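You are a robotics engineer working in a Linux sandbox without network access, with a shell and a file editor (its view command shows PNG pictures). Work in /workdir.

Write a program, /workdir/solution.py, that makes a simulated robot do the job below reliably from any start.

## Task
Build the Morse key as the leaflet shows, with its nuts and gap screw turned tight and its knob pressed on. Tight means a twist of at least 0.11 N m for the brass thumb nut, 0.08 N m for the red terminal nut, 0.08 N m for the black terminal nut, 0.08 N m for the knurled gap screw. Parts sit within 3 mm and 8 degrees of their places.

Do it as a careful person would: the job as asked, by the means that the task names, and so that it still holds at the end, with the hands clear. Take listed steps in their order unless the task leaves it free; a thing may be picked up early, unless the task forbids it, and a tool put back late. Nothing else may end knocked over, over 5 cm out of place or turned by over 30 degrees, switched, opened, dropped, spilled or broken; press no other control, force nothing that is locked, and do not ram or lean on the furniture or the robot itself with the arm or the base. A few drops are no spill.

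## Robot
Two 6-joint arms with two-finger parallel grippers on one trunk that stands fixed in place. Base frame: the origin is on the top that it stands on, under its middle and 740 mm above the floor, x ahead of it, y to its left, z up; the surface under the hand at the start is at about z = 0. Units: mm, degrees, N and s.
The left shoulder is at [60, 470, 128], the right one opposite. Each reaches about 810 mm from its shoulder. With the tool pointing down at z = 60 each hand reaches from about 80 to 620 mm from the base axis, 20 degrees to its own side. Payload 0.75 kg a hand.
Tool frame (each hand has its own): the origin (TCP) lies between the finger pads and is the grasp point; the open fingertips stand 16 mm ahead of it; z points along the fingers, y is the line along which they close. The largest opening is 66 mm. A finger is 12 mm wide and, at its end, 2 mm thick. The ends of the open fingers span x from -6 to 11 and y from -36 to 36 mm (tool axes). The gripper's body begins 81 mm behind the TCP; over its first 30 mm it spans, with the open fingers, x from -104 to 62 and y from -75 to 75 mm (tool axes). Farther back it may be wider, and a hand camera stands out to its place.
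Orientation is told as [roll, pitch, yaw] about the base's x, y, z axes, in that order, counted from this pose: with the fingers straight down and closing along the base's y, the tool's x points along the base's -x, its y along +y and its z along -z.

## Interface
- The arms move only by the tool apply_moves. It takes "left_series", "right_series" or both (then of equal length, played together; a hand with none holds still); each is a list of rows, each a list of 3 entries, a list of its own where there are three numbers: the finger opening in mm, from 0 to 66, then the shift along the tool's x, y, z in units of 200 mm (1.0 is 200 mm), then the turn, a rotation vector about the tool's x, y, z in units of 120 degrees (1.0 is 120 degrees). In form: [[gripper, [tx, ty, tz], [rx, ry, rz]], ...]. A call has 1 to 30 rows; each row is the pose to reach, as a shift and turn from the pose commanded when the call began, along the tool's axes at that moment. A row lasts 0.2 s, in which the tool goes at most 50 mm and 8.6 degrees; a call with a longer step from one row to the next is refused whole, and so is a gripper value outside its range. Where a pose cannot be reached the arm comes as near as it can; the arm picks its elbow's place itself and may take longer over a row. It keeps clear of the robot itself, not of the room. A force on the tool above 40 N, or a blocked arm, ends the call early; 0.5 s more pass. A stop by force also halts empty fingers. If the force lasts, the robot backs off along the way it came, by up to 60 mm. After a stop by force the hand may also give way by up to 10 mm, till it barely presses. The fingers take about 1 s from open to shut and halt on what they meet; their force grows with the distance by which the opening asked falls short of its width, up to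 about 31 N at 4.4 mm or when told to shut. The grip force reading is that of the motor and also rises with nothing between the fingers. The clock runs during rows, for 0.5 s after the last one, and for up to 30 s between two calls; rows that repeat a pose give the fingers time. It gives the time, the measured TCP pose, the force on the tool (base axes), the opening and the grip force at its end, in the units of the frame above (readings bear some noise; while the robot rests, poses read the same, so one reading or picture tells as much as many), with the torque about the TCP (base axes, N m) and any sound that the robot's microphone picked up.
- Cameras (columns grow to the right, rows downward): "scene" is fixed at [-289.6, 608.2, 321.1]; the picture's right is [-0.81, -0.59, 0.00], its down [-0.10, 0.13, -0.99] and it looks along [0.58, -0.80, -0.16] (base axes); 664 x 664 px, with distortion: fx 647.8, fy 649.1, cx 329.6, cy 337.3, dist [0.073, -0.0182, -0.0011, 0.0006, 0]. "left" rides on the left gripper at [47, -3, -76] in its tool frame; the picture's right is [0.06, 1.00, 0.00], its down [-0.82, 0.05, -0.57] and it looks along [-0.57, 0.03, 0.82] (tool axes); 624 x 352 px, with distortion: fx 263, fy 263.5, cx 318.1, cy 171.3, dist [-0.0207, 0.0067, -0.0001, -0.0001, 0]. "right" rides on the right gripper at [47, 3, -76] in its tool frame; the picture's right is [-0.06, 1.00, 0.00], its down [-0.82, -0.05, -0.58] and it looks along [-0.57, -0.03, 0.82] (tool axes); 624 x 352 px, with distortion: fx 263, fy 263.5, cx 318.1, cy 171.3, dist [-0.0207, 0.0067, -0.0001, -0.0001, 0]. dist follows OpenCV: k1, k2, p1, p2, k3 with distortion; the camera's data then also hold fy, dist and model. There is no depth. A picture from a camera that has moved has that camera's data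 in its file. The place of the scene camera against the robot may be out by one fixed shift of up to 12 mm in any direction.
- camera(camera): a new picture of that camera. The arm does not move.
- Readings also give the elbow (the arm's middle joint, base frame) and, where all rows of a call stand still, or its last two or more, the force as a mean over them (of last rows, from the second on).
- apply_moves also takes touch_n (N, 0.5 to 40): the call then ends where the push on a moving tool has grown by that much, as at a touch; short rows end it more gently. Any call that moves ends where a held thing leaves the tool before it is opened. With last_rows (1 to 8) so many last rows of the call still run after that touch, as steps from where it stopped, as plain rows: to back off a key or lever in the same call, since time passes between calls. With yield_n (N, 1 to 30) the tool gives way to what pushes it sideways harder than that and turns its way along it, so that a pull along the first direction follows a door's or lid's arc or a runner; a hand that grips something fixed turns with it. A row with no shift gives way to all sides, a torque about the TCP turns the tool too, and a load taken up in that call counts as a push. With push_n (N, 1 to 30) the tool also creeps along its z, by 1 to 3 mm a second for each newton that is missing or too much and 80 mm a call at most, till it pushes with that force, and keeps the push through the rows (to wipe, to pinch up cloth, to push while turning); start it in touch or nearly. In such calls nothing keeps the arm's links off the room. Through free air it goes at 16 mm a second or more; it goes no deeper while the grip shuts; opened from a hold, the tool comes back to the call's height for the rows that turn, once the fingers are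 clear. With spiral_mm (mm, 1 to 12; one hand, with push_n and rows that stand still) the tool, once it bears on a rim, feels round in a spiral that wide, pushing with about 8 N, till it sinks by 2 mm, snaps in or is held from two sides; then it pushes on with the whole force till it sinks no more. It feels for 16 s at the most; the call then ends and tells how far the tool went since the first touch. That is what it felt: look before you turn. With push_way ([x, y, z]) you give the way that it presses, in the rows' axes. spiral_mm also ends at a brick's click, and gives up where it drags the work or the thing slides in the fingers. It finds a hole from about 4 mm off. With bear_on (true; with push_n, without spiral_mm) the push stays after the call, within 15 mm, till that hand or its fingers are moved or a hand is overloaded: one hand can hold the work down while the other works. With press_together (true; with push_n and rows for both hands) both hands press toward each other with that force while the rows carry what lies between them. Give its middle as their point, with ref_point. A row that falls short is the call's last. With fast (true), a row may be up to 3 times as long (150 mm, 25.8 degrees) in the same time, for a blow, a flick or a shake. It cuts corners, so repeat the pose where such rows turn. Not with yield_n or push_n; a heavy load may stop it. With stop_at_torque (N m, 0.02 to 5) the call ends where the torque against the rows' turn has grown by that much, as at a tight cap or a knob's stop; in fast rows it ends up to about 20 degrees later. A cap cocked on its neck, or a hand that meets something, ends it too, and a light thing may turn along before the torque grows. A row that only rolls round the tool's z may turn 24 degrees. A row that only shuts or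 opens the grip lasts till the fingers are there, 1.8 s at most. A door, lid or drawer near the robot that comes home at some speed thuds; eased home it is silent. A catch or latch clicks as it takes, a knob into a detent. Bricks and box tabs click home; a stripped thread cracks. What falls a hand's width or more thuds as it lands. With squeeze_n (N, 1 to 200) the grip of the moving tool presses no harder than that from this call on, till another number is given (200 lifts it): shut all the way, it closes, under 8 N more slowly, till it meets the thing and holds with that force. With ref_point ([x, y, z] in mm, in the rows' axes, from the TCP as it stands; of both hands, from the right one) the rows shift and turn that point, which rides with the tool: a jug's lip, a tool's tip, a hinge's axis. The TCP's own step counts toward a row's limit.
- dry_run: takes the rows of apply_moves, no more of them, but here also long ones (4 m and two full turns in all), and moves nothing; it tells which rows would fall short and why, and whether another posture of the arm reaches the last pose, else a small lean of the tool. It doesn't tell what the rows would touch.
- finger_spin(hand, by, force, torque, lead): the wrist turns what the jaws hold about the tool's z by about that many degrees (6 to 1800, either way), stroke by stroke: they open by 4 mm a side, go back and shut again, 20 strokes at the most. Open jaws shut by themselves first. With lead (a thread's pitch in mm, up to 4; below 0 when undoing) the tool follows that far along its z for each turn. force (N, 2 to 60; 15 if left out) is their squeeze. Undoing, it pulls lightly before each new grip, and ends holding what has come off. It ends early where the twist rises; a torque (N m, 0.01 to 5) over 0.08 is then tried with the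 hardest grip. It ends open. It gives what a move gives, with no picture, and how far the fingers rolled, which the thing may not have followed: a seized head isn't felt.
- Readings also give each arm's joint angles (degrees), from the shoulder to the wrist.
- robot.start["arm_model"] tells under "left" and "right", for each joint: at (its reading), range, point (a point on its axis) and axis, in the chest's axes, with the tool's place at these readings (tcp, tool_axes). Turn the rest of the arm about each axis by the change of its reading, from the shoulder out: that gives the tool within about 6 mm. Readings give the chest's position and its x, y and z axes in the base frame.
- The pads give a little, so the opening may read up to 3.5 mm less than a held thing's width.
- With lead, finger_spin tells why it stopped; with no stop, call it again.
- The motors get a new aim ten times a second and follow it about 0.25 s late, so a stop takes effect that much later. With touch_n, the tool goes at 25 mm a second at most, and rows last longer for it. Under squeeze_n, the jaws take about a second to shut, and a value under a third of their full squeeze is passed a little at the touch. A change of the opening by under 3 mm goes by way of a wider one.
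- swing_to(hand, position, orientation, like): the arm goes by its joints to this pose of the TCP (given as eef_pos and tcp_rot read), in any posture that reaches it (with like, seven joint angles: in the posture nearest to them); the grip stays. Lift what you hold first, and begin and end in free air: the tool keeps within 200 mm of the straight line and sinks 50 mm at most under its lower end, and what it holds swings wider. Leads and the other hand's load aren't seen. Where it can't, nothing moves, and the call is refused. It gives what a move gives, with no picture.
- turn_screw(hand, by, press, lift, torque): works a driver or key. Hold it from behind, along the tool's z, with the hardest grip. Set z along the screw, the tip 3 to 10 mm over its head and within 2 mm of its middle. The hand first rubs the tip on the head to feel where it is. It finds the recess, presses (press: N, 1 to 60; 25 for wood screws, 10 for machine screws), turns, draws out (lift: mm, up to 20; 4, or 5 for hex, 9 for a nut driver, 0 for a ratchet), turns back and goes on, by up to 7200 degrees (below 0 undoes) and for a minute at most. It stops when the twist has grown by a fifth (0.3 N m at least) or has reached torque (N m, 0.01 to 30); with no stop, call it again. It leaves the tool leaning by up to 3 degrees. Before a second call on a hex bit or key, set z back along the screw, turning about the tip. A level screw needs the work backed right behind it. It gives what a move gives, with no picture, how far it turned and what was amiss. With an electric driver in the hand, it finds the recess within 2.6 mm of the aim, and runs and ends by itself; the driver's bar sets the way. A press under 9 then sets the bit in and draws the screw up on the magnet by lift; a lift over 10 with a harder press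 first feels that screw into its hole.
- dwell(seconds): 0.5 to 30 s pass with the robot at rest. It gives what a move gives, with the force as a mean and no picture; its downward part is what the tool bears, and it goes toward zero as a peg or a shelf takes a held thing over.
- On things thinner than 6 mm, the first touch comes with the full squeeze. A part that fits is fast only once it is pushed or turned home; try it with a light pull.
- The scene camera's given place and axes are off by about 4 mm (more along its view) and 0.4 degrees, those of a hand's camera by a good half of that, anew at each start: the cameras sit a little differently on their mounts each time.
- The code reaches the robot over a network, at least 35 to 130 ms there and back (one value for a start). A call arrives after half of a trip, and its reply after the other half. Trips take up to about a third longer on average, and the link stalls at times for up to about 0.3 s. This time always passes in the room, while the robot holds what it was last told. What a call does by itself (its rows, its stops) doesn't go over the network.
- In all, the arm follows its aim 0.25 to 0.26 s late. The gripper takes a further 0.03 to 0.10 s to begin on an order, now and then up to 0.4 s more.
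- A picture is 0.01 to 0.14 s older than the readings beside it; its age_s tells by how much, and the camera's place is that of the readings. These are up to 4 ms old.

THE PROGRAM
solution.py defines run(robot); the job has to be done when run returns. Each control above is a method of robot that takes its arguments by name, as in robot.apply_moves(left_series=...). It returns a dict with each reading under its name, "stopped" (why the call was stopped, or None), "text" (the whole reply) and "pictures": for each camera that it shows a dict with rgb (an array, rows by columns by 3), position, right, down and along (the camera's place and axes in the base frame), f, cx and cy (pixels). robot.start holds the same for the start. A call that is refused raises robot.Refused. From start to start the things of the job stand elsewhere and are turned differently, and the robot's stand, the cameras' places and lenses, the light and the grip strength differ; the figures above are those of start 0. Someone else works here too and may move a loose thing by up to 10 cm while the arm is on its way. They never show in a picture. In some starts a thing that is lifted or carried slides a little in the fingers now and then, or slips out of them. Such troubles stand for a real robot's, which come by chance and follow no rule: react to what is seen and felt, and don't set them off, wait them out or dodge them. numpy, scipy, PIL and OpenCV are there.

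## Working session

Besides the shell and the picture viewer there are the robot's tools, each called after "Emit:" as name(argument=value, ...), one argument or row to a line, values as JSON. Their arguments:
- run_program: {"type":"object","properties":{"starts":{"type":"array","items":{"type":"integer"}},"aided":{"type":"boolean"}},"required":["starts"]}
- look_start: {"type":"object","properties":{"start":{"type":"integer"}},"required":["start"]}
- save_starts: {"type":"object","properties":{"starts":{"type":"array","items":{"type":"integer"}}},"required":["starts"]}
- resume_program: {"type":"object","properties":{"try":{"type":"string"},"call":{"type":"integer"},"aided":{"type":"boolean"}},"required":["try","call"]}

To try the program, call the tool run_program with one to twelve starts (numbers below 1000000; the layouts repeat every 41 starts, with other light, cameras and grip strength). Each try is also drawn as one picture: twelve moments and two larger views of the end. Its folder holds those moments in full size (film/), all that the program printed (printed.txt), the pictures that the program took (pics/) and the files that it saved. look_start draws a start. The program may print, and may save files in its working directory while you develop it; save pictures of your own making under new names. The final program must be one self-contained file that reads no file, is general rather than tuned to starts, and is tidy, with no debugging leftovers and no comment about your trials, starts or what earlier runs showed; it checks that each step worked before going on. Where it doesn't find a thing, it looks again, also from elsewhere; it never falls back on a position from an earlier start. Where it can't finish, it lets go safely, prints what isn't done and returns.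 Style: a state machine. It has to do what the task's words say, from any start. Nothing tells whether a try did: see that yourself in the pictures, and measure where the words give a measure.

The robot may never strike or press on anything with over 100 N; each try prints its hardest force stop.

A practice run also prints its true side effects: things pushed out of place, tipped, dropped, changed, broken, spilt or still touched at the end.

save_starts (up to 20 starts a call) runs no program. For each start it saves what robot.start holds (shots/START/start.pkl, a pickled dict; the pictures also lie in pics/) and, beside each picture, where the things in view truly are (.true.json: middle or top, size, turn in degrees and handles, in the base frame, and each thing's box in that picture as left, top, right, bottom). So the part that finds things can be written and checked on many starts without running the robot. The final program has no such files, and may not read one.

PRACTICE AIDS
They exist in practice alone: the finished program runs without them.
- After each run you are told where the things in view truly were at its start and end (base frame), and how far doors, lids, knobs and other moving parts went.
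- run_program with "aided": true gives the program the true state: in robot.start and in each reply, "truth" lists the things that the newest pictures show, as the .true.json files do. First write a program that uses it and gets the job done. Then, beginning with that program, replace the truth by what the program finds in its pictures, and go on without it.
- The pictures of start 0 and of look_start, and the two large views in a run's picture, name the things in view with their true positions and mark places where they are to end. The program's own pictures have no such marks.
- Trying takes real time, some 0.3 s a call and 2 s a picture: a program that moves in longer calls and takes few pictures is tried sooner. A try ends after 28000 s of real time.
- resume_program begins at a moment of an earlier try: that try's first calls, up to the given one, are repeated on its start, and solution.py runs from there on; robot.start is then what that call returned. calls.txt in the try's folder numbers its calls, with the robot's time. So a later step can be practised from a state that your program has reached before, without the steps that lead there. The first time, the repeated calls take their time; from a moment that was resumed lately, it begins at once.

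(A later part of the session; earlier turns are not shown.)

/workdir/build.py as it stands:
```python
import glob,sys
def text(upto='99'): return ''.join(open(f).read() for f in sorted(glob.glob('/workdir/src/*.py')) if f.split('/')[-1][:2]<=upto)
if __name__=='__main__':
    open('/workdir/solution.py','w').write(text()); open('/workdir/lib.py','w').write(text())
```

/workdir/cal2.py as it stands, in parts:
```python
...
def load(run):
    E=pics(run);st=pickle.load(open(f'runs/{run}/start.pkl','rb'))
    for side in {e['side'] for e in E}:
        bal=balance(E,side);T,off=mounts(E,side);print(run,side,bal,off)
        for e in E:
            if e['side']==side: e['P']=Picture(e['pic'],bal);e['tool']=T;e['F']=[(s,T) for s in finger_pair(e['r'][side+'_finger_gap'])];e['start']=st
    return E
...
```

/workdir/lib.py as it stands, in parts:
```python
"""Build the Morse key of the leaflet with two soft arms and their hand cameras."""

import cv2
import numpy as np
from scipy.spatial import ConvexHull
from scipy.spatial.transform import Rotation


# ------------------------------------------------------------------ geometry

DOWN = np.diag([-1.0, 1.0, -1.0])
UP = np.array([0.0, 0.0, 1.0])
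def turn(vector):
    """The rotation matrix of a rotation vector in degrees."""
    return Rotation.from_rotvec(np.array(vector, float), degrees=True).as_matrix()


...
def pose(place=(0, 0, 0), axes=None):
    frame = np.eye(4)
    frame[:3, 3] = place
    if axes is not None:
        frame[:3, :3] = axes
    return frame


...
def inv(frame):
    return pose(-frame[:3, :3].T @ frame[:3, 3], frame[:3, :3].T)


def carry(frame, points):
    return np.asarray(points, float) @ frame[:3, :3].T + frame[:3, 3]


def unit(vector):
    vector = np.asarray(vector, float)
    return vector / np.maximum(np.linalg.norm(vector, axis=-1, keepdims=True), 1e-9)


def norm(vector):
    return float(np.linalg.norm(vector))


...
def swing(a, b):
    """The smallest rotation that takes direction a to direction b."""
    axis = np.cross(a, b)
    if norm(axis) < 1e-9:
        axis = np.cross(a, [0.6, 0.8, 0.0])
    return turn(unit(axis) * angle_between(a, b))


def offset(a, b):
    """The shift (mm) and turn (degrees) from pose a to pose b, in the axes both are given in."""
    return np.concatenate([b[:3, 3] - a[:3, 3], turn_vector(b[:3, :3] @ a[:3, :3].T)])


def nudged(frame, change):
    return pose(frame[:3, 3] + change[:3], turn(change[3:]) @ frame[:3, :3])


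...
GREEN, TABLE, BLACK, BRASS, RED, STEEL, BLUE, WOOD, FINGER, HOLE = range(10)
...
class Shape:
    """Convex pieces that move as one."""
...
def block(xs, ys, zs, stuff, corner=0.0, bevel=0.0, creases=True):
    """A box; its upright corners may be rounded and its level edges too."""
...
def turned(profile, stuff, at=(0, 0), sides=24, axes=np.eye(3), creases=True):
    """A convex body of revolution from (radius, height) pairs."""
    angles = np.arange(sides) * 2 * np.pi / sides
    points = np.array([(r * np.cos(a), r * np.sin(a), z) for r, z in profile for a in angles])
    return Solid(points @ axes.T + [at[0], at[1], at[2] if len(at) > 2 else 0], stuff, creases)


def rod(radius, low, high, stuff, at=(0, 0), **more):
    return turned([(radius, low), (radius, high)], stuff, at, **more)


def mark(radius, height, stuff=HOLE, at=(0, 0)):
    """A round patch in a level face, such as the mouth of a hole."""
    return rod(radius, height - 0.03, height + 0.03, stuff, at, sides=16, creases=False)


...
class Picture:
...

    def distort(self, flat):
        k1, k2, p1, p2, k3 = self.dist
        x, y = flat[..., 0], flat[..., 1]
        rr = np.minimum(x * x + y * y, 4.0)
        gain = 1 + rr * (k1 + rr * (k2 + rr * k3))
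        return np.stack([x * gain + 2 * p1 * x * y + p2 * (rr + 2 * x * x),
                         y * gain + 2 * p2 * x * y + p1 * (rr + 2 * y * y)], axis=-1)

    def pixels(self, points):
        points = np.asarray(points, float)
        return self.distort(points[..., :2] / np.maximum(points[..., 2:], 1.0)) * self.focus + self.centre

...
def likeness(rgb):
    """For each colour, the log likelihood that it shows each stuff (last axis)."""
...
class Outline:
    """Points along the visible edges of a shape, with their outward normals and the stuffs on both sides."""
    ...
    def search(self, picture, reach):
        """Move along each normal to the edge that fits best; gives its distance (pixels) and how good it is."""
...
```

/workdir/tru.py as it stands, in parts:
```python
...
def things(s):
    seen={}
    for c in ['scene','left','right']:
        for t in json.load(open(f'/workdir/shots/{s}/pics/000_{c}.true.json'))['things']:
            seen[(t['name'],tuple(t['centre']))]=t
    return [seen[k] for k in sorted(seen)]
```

```bash
cd /workdir; cat cal3.py cal_parts.py; python3 -c "
import pickle
p=pickle.load(open('parts.pkl','rb'));print(p if len(str(p))<3000 else str(p)[:3000])
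p=pickle.load(open('base2.pkl','rb'));print(str(p)[:900])
s=pickle.load(open('shots/0/start.pkl','rb'));print(s.keys());print(s['arm_model']['right'])
"; cat shots/0/pics/000_scene.true.json | head -c 2500
```

```text
from cal2 import *
o=lambda p:type('o',(),p)
def thumb(p): g=o(p);return Shape(rod(g.cr,0,g.cz,BRASS,creases=False),rod(g.r,g.cz,g.h,BRASS),mark(g.hr,g.h))
def term(p): g=o(p);return Shape(turned([(g.r,0),(g.r,g.z1),(g.r2,g.h)],BLACK,creases=False))
def stud(p): g=o(p);return Shape(rod(g.r,0,g.z1,STEEL),rod(g.r2,g.z1,g.h,STEEL,sides=12,creases=False))
def screw(p): g=o(p);return Shape(rod(g.sr,0,g.z1,STEEL,sides=12,creases=False),rod(g.nr,g.z1,g.z2,STEEL,sides=12,creases=False),rod(g.r,g.z2,g.h,STEEL))
def knob(p): g=o(p);return Shape(rod(g.sr,0,g.z1,BLACK,creases=False),turned([(g.r1,g.z1),(g.r,g.z2),(g.r,g.z3),(g.r4,g.z4),(3,g.h)],BLACK,creases=False))
def disc(p): g=o(p);return Shape(rod(g.r,0,g.h,BLACK,sides=36,creases=False))
def spring(p): g=o(p);return Shape(rod(g.r,0,g.h,BLUE,creases=False))
def bridge(p): g=o(p);return Shape(block((-g.L,g.L),(-g.W,g.W),(0,g.h),BRASS,g.c),mark(g.hr,g.h,at=(g.hx,0)),mark(g.hr,g.h,at=(-g.hx,0)))
def lever(p):
    g=o(p);return Shape(block((g.x0,g.x1),(-g.W,g.W),(0,g.h),BRASS,g.c),block((g.ax-g.ul,g.ax+g.ul),(-g.uw,g.uw),(0,g.h+.02),BRASS,creases=False),
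      rod(g.ar,-g.al,g.al,STEEL,(g.ax,0,g.az),sides=12,axes=turn([90,0,0]),creases=False),turned([(g.pr,g.h),(g.pr,g.pz-1.5),(g.pr-1.5,g.pz)],STEEL,(g.px,0),12,creases=False),mark(g.hr,g.h,at=(g.hx,0)))
PARTS={
'thumb':(thumb,dict(cr=7.,cz=3.5,r=9.4,h=14.,hr=3.),['r'],[(5,level_pose((128,-58,0))),(6,level_pose((128,-58,0)))]),
'term':(term,dict(r=8.9,z1=14.,r2=7.5,h=17.),['r'],[(i,level_pose((267,-15,9))) for i in (7,8,9,10)]),
'stud':(stud,dict(r=6.5,z1=12.,r2=2.5,h=13.),['r'],[(i,level_pose((217,-4,9))) for i in (7,8)]),
'screw':(screw,dict(sr=2.3,z1=18.,nr=4.,z2=21.,r=8.4,h=32.),['r'],[(i,level_pose((397,-237,9))) for i in (11,12)]),
'knob':(knob,dict(sr=8.,z1=15.,r1=12.,r=14.,z2=17.,z3=23.,r4=10.,z4=26.5,h=28.),['r'],[(i,level_pose((518,-260,9))) for i in (15,16)]),
'disc':(disc,dict(r=22.,h=4.),['r'],[(i,level_pose((444,-239,19))) for i in (11,13,14)]),
'spring':(spring,dict(r=6.3,h=15.),['r'],[(i,level_pose((353,84,9))) for i in (21,22)]),
'bridge':(bridge,dict(L=38.,W=12.,h=7.,c=4.,hx=28.,hr=3.2),['L'],[(i,level_pose((419,126,18),-90)) for i in (23,24,25,26)]),
'lever':(lever,dict(x0=-73.,x1=73.,W=6.,h=10.,c=2.,ax=-27.,ul=7.,uw=8.,ar=2.5,al=17.5,az=10.,pr=3.,pz=26.,px=62.,hx=-63.,hr=2.8),['x0','x1'],[(i,level_pose((484,-64,19),-90)) for i in (17,18,19,20)])}
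def coarse2(pic,sh,at,others,R=20):
    o=Outline(pic,sh,at,others,2);like=likeness(pic.rgb)
    k=(o.inner!=o.outer)&(o.inner!=HOLE);D=np.mgrid[-R:R+1,-R:R+1].reshape(2,-1).T;sc=0
    like=np.tanh((like-like[...,:2].max(2,keepdims=True))/3)
    for s in (-2,2):
        q=np.round(o.pixels[k]+s*o.normal[k]).astype(int)[None]+D[:,None];x=np.clip(q[...,0],0,623);y=np.clip(q[...,1],0,351)
        sc=sc-s*(like[y,x,o.inner[k]]*o.weight[k]).sum(1)
    d=D[sc.argmax()];c=o.pixels.mean(0)
    return shifted(at,(pic.rays(c+d)-pic.rays(c))*at[2,3])
from cal3 import *
E=load('007_start0');E6=load('006_start0');X=pickle.load(open('kin.pkl','rb'));ims=[];OUT={}
for e in E: e['tool']=[f for f in E6 if f['side']==e['side']][0]['tool'];e['C']=kmodel(X['006_start0',e['side']],e)
for n,(fn,p,fix,vs) in PARTS.items():
    V=[]
    for i,W in vs:
        e=E[i];a0=inv(e['C'])@W;at=coarse2(e['P'],fn(p),a0,e['F'],14)
        V.append(dict(pic=e['P'],at=at,at0=a0.copy(),prior=[.3,.3,3,30,30,30],others=lambda at,e=e:e['F'],e=e,W=W))
    print(n,end=' ');p=bundle(fn,p,[k for k in p if k not in (['x0','x1','ar','hr'] if n=='lever' else ['L'] if n=='bridge' else ['r2'] if n=='stud' else [])],V,(6,5,4,3,3,3,3),verbose=False,psig=.3)
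    print('   ',[(round(float(v['rms']),2),(offset(v['W'],v['e']['C']@v['at'])[:3]).round(1).tolist()) for v in V])
    for v in V[-2:]:
        o_=Outline(v['pic'],fn(p),v['at'],v['others'](0));c=np.clip(o_.pixels.mean(0),50,[570,300]).astype(int)
        ims.append(draw(v['pic'],[o_],3)[(c[1]-50)*3:(c[1]+50)*3,(c[0]-50)*3:(c[0]+50)*3])
    OUT[n]=(p,[(i,v['at']) for (i,W),v in zip(vs,V)])
pickle.dump(OUT,open('parts.pkl','wb'))
sheet(ims,6)
{'thumb': ({'cr': np.float64(7.10218711818594), 'cz': np.float64(3.4522826887208518), 'r': np.float64(9.417780289744979), 'h': np.float64(12.594636295038221), 'hr': np.float64(3.202343088228496)}, [(5, array([[-7.07962414e-01,  7.06170539e-01, -9.29344598e-03,
        -4.65560255e+00],
       [ 5.58758540e-01,  5.68163887e-01,  6.04104760e-01,
        -4.36830109e+01],
       [ 4.31861121e-01,  4.22494547e-01, -7.96849573e-01,
         1.32210809e+02],
       [ 0.00000000e+00,  0.00000000e+00,  0.00000000e+00,
         1.00000000e+00]])), (6, array([[-7.29572716e-01,  6.83873081e-01, -3.90437371e-03,
        -9.20533241e+00],
       [ 1.53820735e-01,  1.69695626e-01,  9.73399416e-01,
        -4.45864436e+01],
       [ 6.66339637e-01,  7.09585211e-01, -2.29031104e-01,
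         1.19084803e+02],
       [ 0.00000000e+00,  0.00000000e+00,  0.00000000e+00,
         1.00000000e+00]]))]), 'term': ({'r': np.float64(8.954182985614304), 'z1': np.float64(12.425340414788552), 'r2': np.float64(7.402418514323919), 'h': np.float64(16.791860766927456)}, [(7, array([[-5.02227761e-01,  8.64704846e-01, -5.17555755e-03,
        -3.87561827e+01],
       [ 6.88177183e-01,  4.03339070e-01,  6.03070168e-01,
        -1.36620898e+01],
       [ 5.23546709e-01,  2.99325883e-01, -7.97670214e-01,
         1.58325348e+02],
       [ 0.00000000e+00,  0.00000000e+00,  0.00000000e+00,
         1.00000000e+00]])), (8, array([[-5.22697961e-01,  8.52502511e-01,  5.39909111e-04,
        -4.66009728e+01],
       [ 1.88178604e-01,  1.14791794e-01,  9.75384808e-01,
        -3.51749426e+01],
       [ 8.31457077e-01,  5.09954137e-01, -2.20455934e-01,
         1.54522382e+02],
       [ 0.00000000e+00,  0.00000000e+00,  0.00000000e+00,
         1.00000000e+00]])), (9, array([[-4.94712793e-01,  8.68979202e-01, -1.04106375e-02,
        -3.79883293e+00],
       [ 6.88903796e-01,  3.99471400e-01,  6.04812395e-01,
        -5.48352767e+01],
       [ 5.29709870e-01,  2.92045553e-01, -7.96298784e-01,
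         1.46533895e+02],
       [ 0.00000000e+00,  0.00000000e+00,  0.00000000e+00,
         1.00000000e+00]])), (10, array([[-5.22556785e-01,  8.52560288e-01, -7.02463314e-03,
        -8.26017787e+00],
       [ 1.87786393e-01,  1.23158999e-01,  9.74439322e-01,
        -3.98434889e+01],
       [ 8.31634493e-01,  5.07901361e-01, -2.24488736e-01,
         1.27939842e+02],
       [ 0.00000000e+00,  0.00000000e+00,  0.00000000e+00,
         1.00000000e+00]]))]), 'stud': ({'r': np.float64(6.475199876858718), 'z1': np.float64(10.973074243680095), 'r2': 2.5, 'h': np.float64(13.132686072722473)}, [(7, array([[-5.02237876e-01,  8.64698592e-01, -5.23847604e-03,
        -3.96756896e+00],
       [ 6.88176104e-01,  4.03393081e-01,  6.03035271e-01,
        -4.37629233e+01],
       [ 5.23538424e-01,  2.99271161e-01, -7.97696185e-01,
         1.35360161e+02],
       [ 0.00000000e+00,  0.00000000e+00,  0.00000000e+00,
         1.00000000e+00]])), (8, array([[-5.22698871e-01,  8.52501946e-01,  5.50732557e-04,
        -1.
({'ph': 21.0, 'pl': np.float64(1.882707800141481), 'bev': np.float64(3.5872666060074168), 'cor': 3.0, 'bx': np.float64(-15.89105199006064), 'bh': np.float64(11.96484802024162), 'bi': np.float64(9.00586536292757), 'bo': np.float64(36.827371132204014), 'bz': np.float64(46.392403568748236), 'sy': np.float64(28.03518230095538), 'sr': np.float64(2.3528028170787048), 'ax': np.float64(-51.87844578079373), 'ar': np.float64(4.813836952452908), 'az': np.float64(27.691227856855058), 'px': np.float64(24.07235714240106), 'pr': np.float64(2.9690948613633954), 'pz': np.float64(29.69945353372934), 'rx': np.float64(56.06189644485016), 'ro': np.float64(9.737975754472215), 'ri': 7.0, 'rz': np.float64(25.880318227217558), 'rb': 1.0, 'tx': np.float64(-83.96879149488878), 'ty': np.float64(32.12231635092259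), 'wr': np.float64(10.527453305217572), 'wz': np.float64(22.678180133140057), 'hr': np.float64(6.9272200
dict_keys(['stopped', 'text', 'time', 'left_eef_pos', 'left_tcp_rot', 'left_ft_force', 'left_wrist_torque', 'left_finger_gap', 'left_grasp_force', 'left_joint angles', 'left_elbow', 'right_eef_pos', 'right_tcp_rot', 'right_ft_force', 'right_wrist_torque', 'right_finger_gap', 'right_grasp_force', 'right_joint angles', 'right_elbow', 'chest position', 'chest axes', 'pictures', 'arm_model'])
{'at': [38.28, -1.72, 0.0, 81.28, 0.0, 101.36, 38.04], 'range': [[-175.0, 175.0], [-104.0, 70.0], [0.0, 0.0], [2.0, 178.0], [-175.0, 175.0], [-105.0, 126.0], [-175.0, 175.0]], 'point': [[60.0, -470.0, -48.0], [60.0, -470.0, 0.0], [60.0, -470.0, 0.0], [99.7, -438.7, 301.7], [254.1, -316.8, 337.9], [331.3, -255.9, 356.0], [330.0, -257.0, 251.3]], 'axis': [[0.0, 0.0, 1.0], [-0.6195, 0.785, 0.0], [0.0, 0.0, 0.0], [-0.6195, 0.785, 0.0], [0.772, 0.6092, 0.1812], [-0.6194, 0.785, -0.0001], [-0.0126, -0.0101, -0.9999]], 'slides': [False, False, False, False, False, False, False], 'tcp': [328.8, -257.9, 156.3], 'tool_axes': [[-0.9999, -0.0033, 0.0119], [-0.0034, 0.9999, -0.01], [-0.0118, -0.0101, -0.9999]]}
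{"time_s": 0.0, "things": [{"name": "contact stud", "centre": [217.0, -4.0, 16.0], "size": [13.0, 13.0, 13.0], "yaw": -116.0, "tilt": 0, "foot_top_z": [9.0, 22.0], "box": [284, 466, 294, 478]}, {"name": "coil spring", "centre": [353.0, 84.0, 16.0], "size": [13.0, 13.0, 14.0], "yaw": -118.0, "tilt": 0, "foot_top_z": [9.0, 23.0], "box": [158, 463, 169, 477]}, {"name": "key lever", "centre": [484.0, -64.0, 32.0], "size": [146.0, 35.0, 26.0], "yaw": -90.0, "tilt": 0, "foot_top_z": [19.0, 46.0], "box": [143, 398, 218, 435]}, {"name": "bearing bridge", "centre": [419.0, 126.0, 22.0], "size": [76.0, 24.0, 7.0], "yaw": -90.0, "tilt": 0, "foot_top_z": [18.0, 25.0], "box": [72, 453, 132, 478]}, {"name": "finger disc", "centre": [444.0, -239.0, 21.0], "size": [44.0, 44.0, 4.0], "yaw": -90.0, "tilt": 0, "foot_top_z": [19.0, 23.0], "box": [262, 397, 286, 406]}, {"name": "brass thumb nut", "centre": [200.0, -172.0, 9.0], "size": [19.0, 19.0, 14.0], "yaw": 78.0, "tilt": 90, "foot_top_z": [-4.0, 21.0], "box": [364, 438, 378, 451]}, {"name": "brass thumb nut", "centre": [128.0, -58.0, 7.0], "size": [19.0, 19.0, 14.0], "yaw": 174.0, "tilt": 0, "foot_top_z": [0.0, 14.0], "box": [362, 472, 378, 488]}, {"name": "knurled gap screw", "centre": [397.0, -237.0, 25.0], "size": [17.0, 17.0, 32.0], "yaw": -43.0, "tilt": 0, "foot_top_z": [9.0, 41.0], "box": [289, 393, 299, 413]}, {"name": "key knob", "centre": [518.0, -260.0, 23.0], "size": [28.0, 28.0, 28.0], "yaw": -104.0, "tilt": 0, "foot_top_z": [9.0, 37.0], "box": [244, 385, 259, 401]}, {"name": "red terminal nut", "centre": [549.0, -126.0, 9.0], "size": [18.0, 18.0, 17.0], "yaw": -91.0, "tilt": 89, "foot_top_z": [-3.0, 20.0], "box": [179, 408, 192, 416]}, {"name": "black terminal nut", "centre": [267.0, -15.0, 18.0], "size": [18.0, 18.0, 17.0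], "yaw": -167.0, "tilt": 0, "foot_top_z": [9.0, 26.0], "box": [258, 452, 272, 468]}, {"name": "key base", "centre": [349.0, -60.0, 43.0], "size": [200.0, 92.0, 67.0], "yaw": -90.0, "tilt": 0, "foot_top_z": [9.0, 76.0], "box": [170, 400, 310, 469]}, {"name": "green work board", "centre": [374.0, -64.0, 14.0], "size": [580.0, 320.0, 28.0], "yaw": -90.0, "tilt": 0, "foot_top_z": [0.0, 28.0], "box": [10, 389, 421, 559]}, {"name": "green t-shirt", "centre": [329.0, -518.0, 42.0], "corners": [[180.0, -532.0, 7.0], [356.0, -640.0, 21.0], [431.0, -506.0, 40.0], [281.0, -399.0, 5.0]], "top_z": 152.0, "box": [353, 314, 481, 406]}, {"name": "morse key leaflet", "centre": [664.0, -69.0, 133.0], "size":
```

View /workdir/start0/pics/000_scene.png

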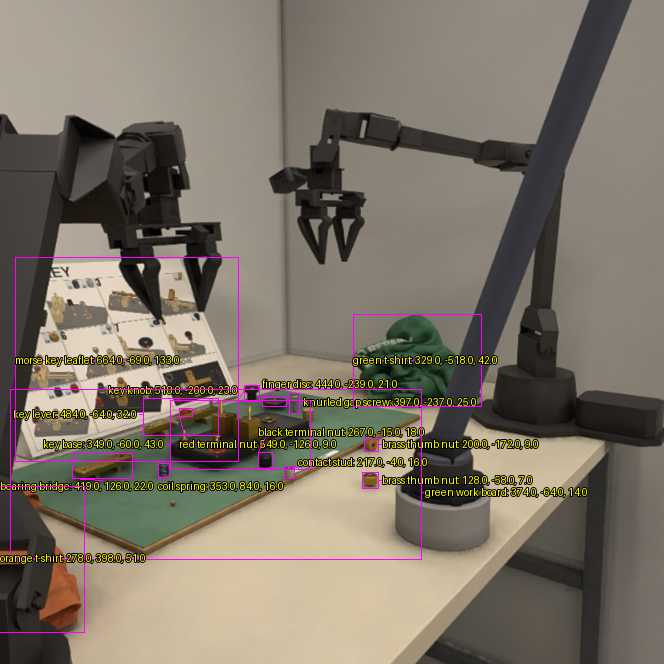

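View /workdir/start0/pics/000_left.png

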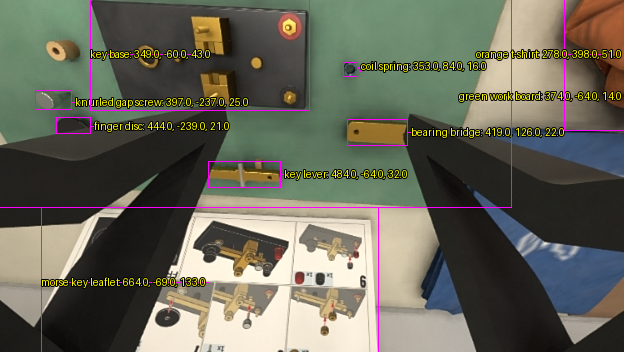

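```bash
cd /workdir; python3 - <<'E'
import re
s=open('src/10_geom.py').read()
s=s.replace('''    return Rotation.from_rotvec(np.array(vector, float), degrees=True).as_matrix()''','''    return cv2.Rodrigues(np.radians(np.array(vector, float)))[0]''')
s+='''

def between(a, b, share):
    return nudged(a, offset(a, b) * share)


def spread_of(sigmas, axes=np.eye(3)):
    """The covariance of a pose whose three shifts and three turns are uncertain along the given axes."""
    return turned_spread(np.diag(np.square(np.array(sigmas, float))), axes)


def turned_spread(spread, axes):
    both = np.kron(np.eye(2), axes[:3, :3])
    return both @ spread @ both.T
'''
open('src/10_geom.py','w').write(s)
s=open('src/25_models.py').read()
i=s.index('PALETTE')
open('src/28_palette.py','w').write('\n\n'+s[i:])
s=s[:i].rstrip()+'''


def base_shape():
    """The key's base; x runs from the terminals to the contact ring, z up from the board."""
    solids = [block((-100, 100), (-46, 46), (2.9, 22), BLACK, 3.7, 3.5),
              rod(10.5, 22, 23.7, RED, (-84, -32), creases=False),
              rod(4.8, 22, 28.7, BRASS, (-52, 0), sides=16),
              post(3.0, 22, 30.7, BRASS, (24, 0)),
              turned([(9.75, 22), (9.75, 25.9), (8.75, 26.9)], BRASS, (56, 0), creases=False)]
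    for side in (-1, 1):
        solids += [block((-28, -4), sorted((9 * side, 36.9 * side)), (22, 47.4), BRASS),
                   post(2.35, 47.4, 67, BRASS, (-16, 28 * side)),
                   rod(6.95, 23.7, 27.5, BRASS, (-84, 32 * side), sides=6, axes=turn([0, 0, 30])),
                   post(2.5, 27.5, 39.8, BRASS, (-84, 32 * side))]
    return Shape(*solids)


BOARD_TOP = 9.0
BASE = base_shape()
SPRING = Shape(rod(6.25, 0, 13.6, BLUE, creases=False))
STUD = Shape(rod(6.5, 0, 11, STEEL), rod(2.5, 11, 13, STEEL, sides=12, creases=False))
LEVER = Shape(block((-73, 73), (-5.9, 5.9), (0, 9.7), BRASS, 3.5),
              block((-33, -19), (-8.2, 8.2), (0, 9.72), BRASS, creases=False),
              rod(2.5, -17.5, 17.5, STEEL, (-26, 0, 8), sides=12, axes=turn([90, 0, 0]), creases=False),
              post(3.0, 9.7, 26, STEEL, (61, 0)), mark(2.8, 9.7, at=(-62, 0)))
BRIDGE = Shape(block((-38, 38), (-12, 12), (0, 6.5), BRASS, 5), mark(2.9, 6.5, at=(28, 0)), mark(2.9, 6.5, at=(-28, 0)))
THUMB_NUT = Shape(rod(7.1, 0, 3.5, BRASS, creases=False), rod(9.4, 3.5, 13.5, BRASS), mark(3.2, 13.5))
GAP_SCREW = Shape(rod(2.5, 0, 18, STEEL, sides=12, creases=False), rod(4, 18, 21, STEEL, sides=12, creases=False),
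                  rod(8.5, 21, 31.5, STEEL))
DISC = Shape(rod(22, 0, 3.8, BLACK, sides=36, creases=False))
KNOB = Shape(rod(8.8, 0, 15.3, BLACK, creases=False),
             turned([(13.5, 15.3), (14.5, 20.8), (14.5, 21.9), (12, 25.5), (3, 28)], BLACK, creases=False))
BLACK_NUT, RED_NUT = (Shape(turned([(8.95, 0), (8.95, 12.4), (7.4, 16.8)], stuff, creases=False)) for stuff in (BLACK, RED))
'''
open('src/25_models.py','w').write(s)
s=open('src/20_shapes.py').read()
s=s.replace('''def mark(''','''def post(radius, low, high, stuff, at):
    """A pin with a chamfered end."""
    return turned([(radius, low), (radius, high - 1.2), (radius - 1.2, high)], stuff, at, 12, creases=False)


def mark(''')
open('src/20_shapes.py','w').write(s)
E
cat > src/35_fit.py <<'E'


class Fit:
    """The pose of a shape in a picture, found by drawing its outline to the edges, starting from an uncertain guess."""

    FLOOR = spread_of([0.08, 0.08, 0.25, 0.08, 0.08, 0.05])

    def __init__(self, picture, shape, guess, spread, others=(), used=None):
        self.picture, self.shape, self.others, self.used = picture, shape, others, used
        self.at, self.spread, self.quality, self.length = guess, spread, 0.0, 0.0
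        self.information, self.pull = np.zeros((6, 6)), np.zeros(6)
        outline = Outline(picture, shape, guess, others, 4.0)
        if len(outline) < 6:
            return
        slope = self.slopes(outline)
        doubt = 2.5 * np.sqrt(np.percentile(np.sum(slope @ spread * slope, axis=1), 80))
        if doubt > 7:
            self.slide(outline, int(min(doubt, 48)))
        for reach in (12, 8, 5, 3, 3) if doubt > 16 else (7, 5, 3, 3) if doubt > 4 else (4, 3, 3):
            self.refine(guess, spread, reach)

    def slopes(self, outline):
        """How far each point of the outline moves along its normal as the pose changes."""
        points = carry(self.at, outline.points)
        normal = outline.normal * self.picture.focus
        shift = np.column_stack([normal / points[:, 2:], -np.sum(normal * points[:, :2], axis=1) / points[:, 2] ** 2])
        return np.hstack([shift, np.radians(np.cross(points - self.at[:3, 3], shift))])

    def slide(self, outline, reach):
        """Shift the whole outline across the picture to where its inside has the right colours and its outside has not."""
        keep = (outline.inner != outline.outer) & (outline.inner != HOLE)
        if not keep.any():
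            return
        steps = np.arange(-reach, reach + 1, 1 + reach // 20)
        shifts = np.stack(np.meshgrid(steps, steps), axis=-1).reshape(-1, 2)
        weight = outline.weight[keep] * np.where(outline.inner[keep] == BLACK, 1, 2)
        score = -0.02 * weight.sum() * np.sum(np.square(shifts / reach), axis=1)
        for side in (-2, 2):
            spots = np.round(outline.pixels[keep] + side * outline.normal[keep]).astype(int) + shifts[:, None]
            spots = np.clip(spots, 0, self.picture.size - 1)
            score -= side * self.picture.shows[spots[..., 1], spots[..., 0], outline.inner[keep]] @ weight
        middle = outline.pixels.mean(axis=0)
        rays = unit(self.picture.rays([middle, middle + shifts[score.argmax()]]))
        moved = pose(axes=swing(*rays)) @ self.at
        slope = self.slopes(outline)
        gain = np.linalg.solve(slope.T @ slope / len(slope) + np.linalg.inv(self.spread), slope.T @ slope / len(slope))
        self.at = nudged(self.at, gain @ offset(self.at, moved))

    def refine(self, guess, spread, reach):
        outline = Outline(self.picture, self.shape, self.at, self.others, 2.5)
        if len(outline) < 6:
            self.quality = 0.0
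            return
        distance, worth = outline.search(self.picture, reach)
        share = outline.weight * (1.0 if self.used is None else self.used(outline.points))
        edges = outline.pixels + outline.normal * distance[:, None]
        prior = np.linalg.inv(spread)
        for _ in range(5):
            miss = np.sum((self.picture.pixels(carry(self.at, outline.points)) - edges) * outline.normal, axis=1)
            weight = worth * share / (1 + (3 * miss / reach) ** 2) ** 2
            slope = self.slopes(outline)
            information = slope.T @ (slope * weight[:, None])
            step = -np.linalg.solve(information + prior, slope.T @ (weight * miss) + prior @ offset(guess, self.at))
            self.at = nudged(self.at, step)
        damping = np.linalg.inv(np.eye(6) + information @ turned_spread(self.FLOOR, swing(UP, unit(self.at[:3, 3]))))
        self.information = damping @ information
        self.pull = damping @ (-slope.T @ (weight * miss) - information @ step)
        self.spread = np.linalg.inv(self.information + prior)
        self.outline, self.length = outline, 2.5 * share.sum()
        self.quality = weight.sum() / max(share.sum(), 1e-6)
E
python3 - <<'E'
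s=open('/workdir/src/30_sight.py').read()
s=s.replace('''    def distort(self, flat):''','''    @cached_property
    def shows(self):
        """For each pixel and stuff, from 0 to 1: how well that stuff explains the colour."""
        like = likeness(self.rgb)
        return np.clip(1 + (like - like.max(axis=2, keepdims=True)) / 3, 0, 1)

    def distort(self, flat):''')
open('/workdir/src/30_sight.py','w').write(s)
open('/workdir/src/00_head.py','w').write('''"""Build the Morse key of the leaflet with two soft arms and their hand cameras."""

from dataclasses import dataclass
from functools import cached_property

import cv2
import numpy as np
from scipy.spatial import ConvexHull
from scipy.spatial.transform import Rotation
''')
E
cat > src/40_chain.py <<'E'


# ------------------------------------------------------------------ arms

JOINTS = [0, 1, 3, 4, 5, 6]


class Chain:
    """The kinematics of one arm as the robot reports them."""

    def __init__(self, start, side):
        model = start["arm_model"][side]
        chest = pose(start["chest position"], np.array(start["chest axes"]).T)
        self.rest = np.array(model["at"])[JOINTS]
        self.limits = np.array(model["range"])[JOINTS]
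        self.points = carry(chest, np.array(model["point"])[JOINTS])
        self.axes = unit(np.array(model["axis"])[JOINTS] @ chest[:3, :3].T)
        self.tool = chest @ pose(model["tcp"], Rotation.from_matrix(np.array(model["tool_axes"]).T).as_matrix())
        self.shoulder = self.points[1]

    def forward(self, angles):
        """A point and the direction of each joint's axis, and the tool's pose."""
        axes, shift = np.eye(3), np.zeros(3)
        points, ways = np.empty((6, 3)), np.empty((6, 3))
        for joint in range(6):
            points[joint], ways[joint] = axes @ self.points[joint] + shift, axes @ self.axes[joint]
            axes = axes @ turn(self.axes[joint] * (angles[joint] - self.rest[joint]))
            shift = points[joint] - axes @ self.points[joint]
        return points, ways, pose(shift, axes) @ self.tool

    def slopes(self, angles):
        """The tool's pose, and its change for a degree of each joint."""
        points, ways, tool = self.forward(angles)
        return tool, np.hstack([np.radians(np.cross(ways, tool[:3, 3] - points)), ways]).T

    def solve(self, goal, angles):
        """The joint angles next to the given ones that bring the tool to the goal; None if there are none."""
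        for _ in range(25):
            tool, slopes = self.slopes(angles)
            miss = offset(tool, goal)
            if norm(miss) < 0.01:
                return angles
            step = np.linalg.solve(slopes.T @ slopes + 1e-4 * np.eye(6), slopes.T @ miss)
            angles = angles + step / max(1.0, np.abs(step[:5]).max() / 25)
            angles[2] = min(angles[2], angles[2])
        return None

    def loads(self, angles):
        """The torque of the arm's own weight on each joint (N m)."""
        points, ways, tool = self.forward(angles)
        weights = [((points[1] + points[2]) / 2, 7.8, 2), ((points[2] + points[4]) / 2, 6.9, 3),
                   (tool[:3, 3] - 130 * tool[:3, 2], 7.4, 6)]
        torques = np.zeros(6)
        for place, weight, bearers in weights:
            torques[:bearers] -= np.cross(place - points, UP * weight / 1000)[:bearers, None] @ ways[:bearers, :, None] @ [1.0] @ [1.0]
        return torques
E
python3 build.py; python3 - <<'E'
import sys;sys.path.insert(0,'/workdir')
from lib import *
import pickle,tru,time
np.set_printoptions(precision=2,suppress=True,linewidth=160)
s=pickle.load(open('/workdir/shots/2/start.pkl','rb'))
c=Chain(s,'right')
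for q in ([0,0,90,0,90,0],[0,30,40,0,90,0],[0,60,10,0,90,0],[0,60,2,0,90,0],[0,0,20,0,90,0],[0,-30,140,0,60,0]):
    P,A,T=c.forward(np.array(q,float));print(q,P[2],P[4],np.linalg.norm(P[4]-P[1]).round(1),T[:3,3],T[:3,2],T[:3,0])
print(c.loads(c.rest))
for t in tru.things(2): print(t['name'],t['centre'],t.get('size'),t.get('yaw'),t.get('tilt'),t.get('corners',''))
E
```

```text
[0, 0, 90, 0, 90, 0] [ 119.61 -469.93  428.06] [ 419.61 -469.94  428.05] 468.3 [ 419.77 -469.95  228.33] [ 0.  0. -1.] [-1.  0. -0.]
[0, 30, 40, 0, 90, 0] [ 261.67 -469.94  358.11] [ 543.58 -469.96  460.71] 586.9 [ 612.04 -469.97  273.09] [ 0.34 -0.   -0.94] [-0.94  0.   -0.34]
[0, 60, 10, 0, 90, 0] [ 349.72 -469.95  226.5 ] [ 631.63 -469.97  329.09] 605.9 [ 700.09 -469.98  141.47] [ 0.34 -0.   -0.94] [-0.94  0.   -0.34]
[0, 60, 2, 0, 90, 0] [ 349.72 -469.95  226.5 ] [ 614.61 -469.97  367.33] 604.0 [ 708.51 -469.98  191.06] [ 0.47 -0.   -0.88] [-0.88  0.   -0.47]
[0, 0, 20, 0, 90, 0] [ 119.61 -469.93  428.06] [ 222.23 -469.92  709.97] 604.1 [ 409.96 -469.95  641.82] [ 0.94 -0.   -0.34] [-0.34  0.   -0.94]
[0, -30, 140, 0, 60, 0] [ -38.4  -469.91  417.62] [ 243.51 -469.92  315.  ] 261.9 [ 278.35 -469.93  118.34] [ 0.17 -0.   -0.98] [-0.98  0.   -0.17]
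[ 0.    3.78  3.25  0.   -0.01 -0.  ]
bearing bridge [419.0, 126.0, 22.0] [76.0, 24.0, 7.0] -90.0 0 
black terminal nut [486.0, -170.0, 18.0] [18.0, 18.0, 17.0] -169.0 0 
brass thumb nut [216.0, 126.0, 16.0] [19.0, 19.0, 14.0] -37.0 0 
brass thumb nut [346.0, 128.0, 16.0] [19.0, 19.0, 14.0] 100.0 0 
coil spring [368.0, 182.0, 16.0] [13.0, 13.0, 14.0] -97.0 0 
contact stud [525.0, -52.0, 16.0] [13.0, 13.0, 13.0] -177.0 0 
finger disc [444.0, -239.0, 21.0] [44.0, 44.0, 4.0] -90.0 0 
green t-shirt [328.0, -518.0, 42.0] None None None [[180.0, -532.0, 7.0], [356.0, -640.0, 21.0], [430.0, -506.0, 40.0], [281.0, -399.0, 5.0]]
green work board [374.0, -64.0, 14.0] [580.0, 320.0, 28.0] -90.0 0 
key base [349.0, -60.0, 43.0] [200.0, 92.0, 67.0] -90.0 0 
key knob [306.0, -318.0, 23.0] [28.0, 28.0, 28.0] -86.0 0 
key lever [484.0, -64.0, 32.0] [146.0, 35.0, 26.0] -90.0 0 
knurled gap screw [395.0, -246.0, 25.0] [17.0, 17.0, 32.0] -108.0 0 
morse key leaflet [658.0, -94.0, 133.0] [420.0, 193.0, 265.0] -90.0 0 
orange t-shirt [278.0, 398.0, 51.0] None None None [[162.0, 332.0, 21.0], [307.0, 282.0, 27.0], [397.0, 408.0, 41.0], [264.0, 525.0, 5.0]]
red terminal nut [66.0, -259.0, 9.0] [18.0, 18.0, 17.0] -74.0 0 
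```

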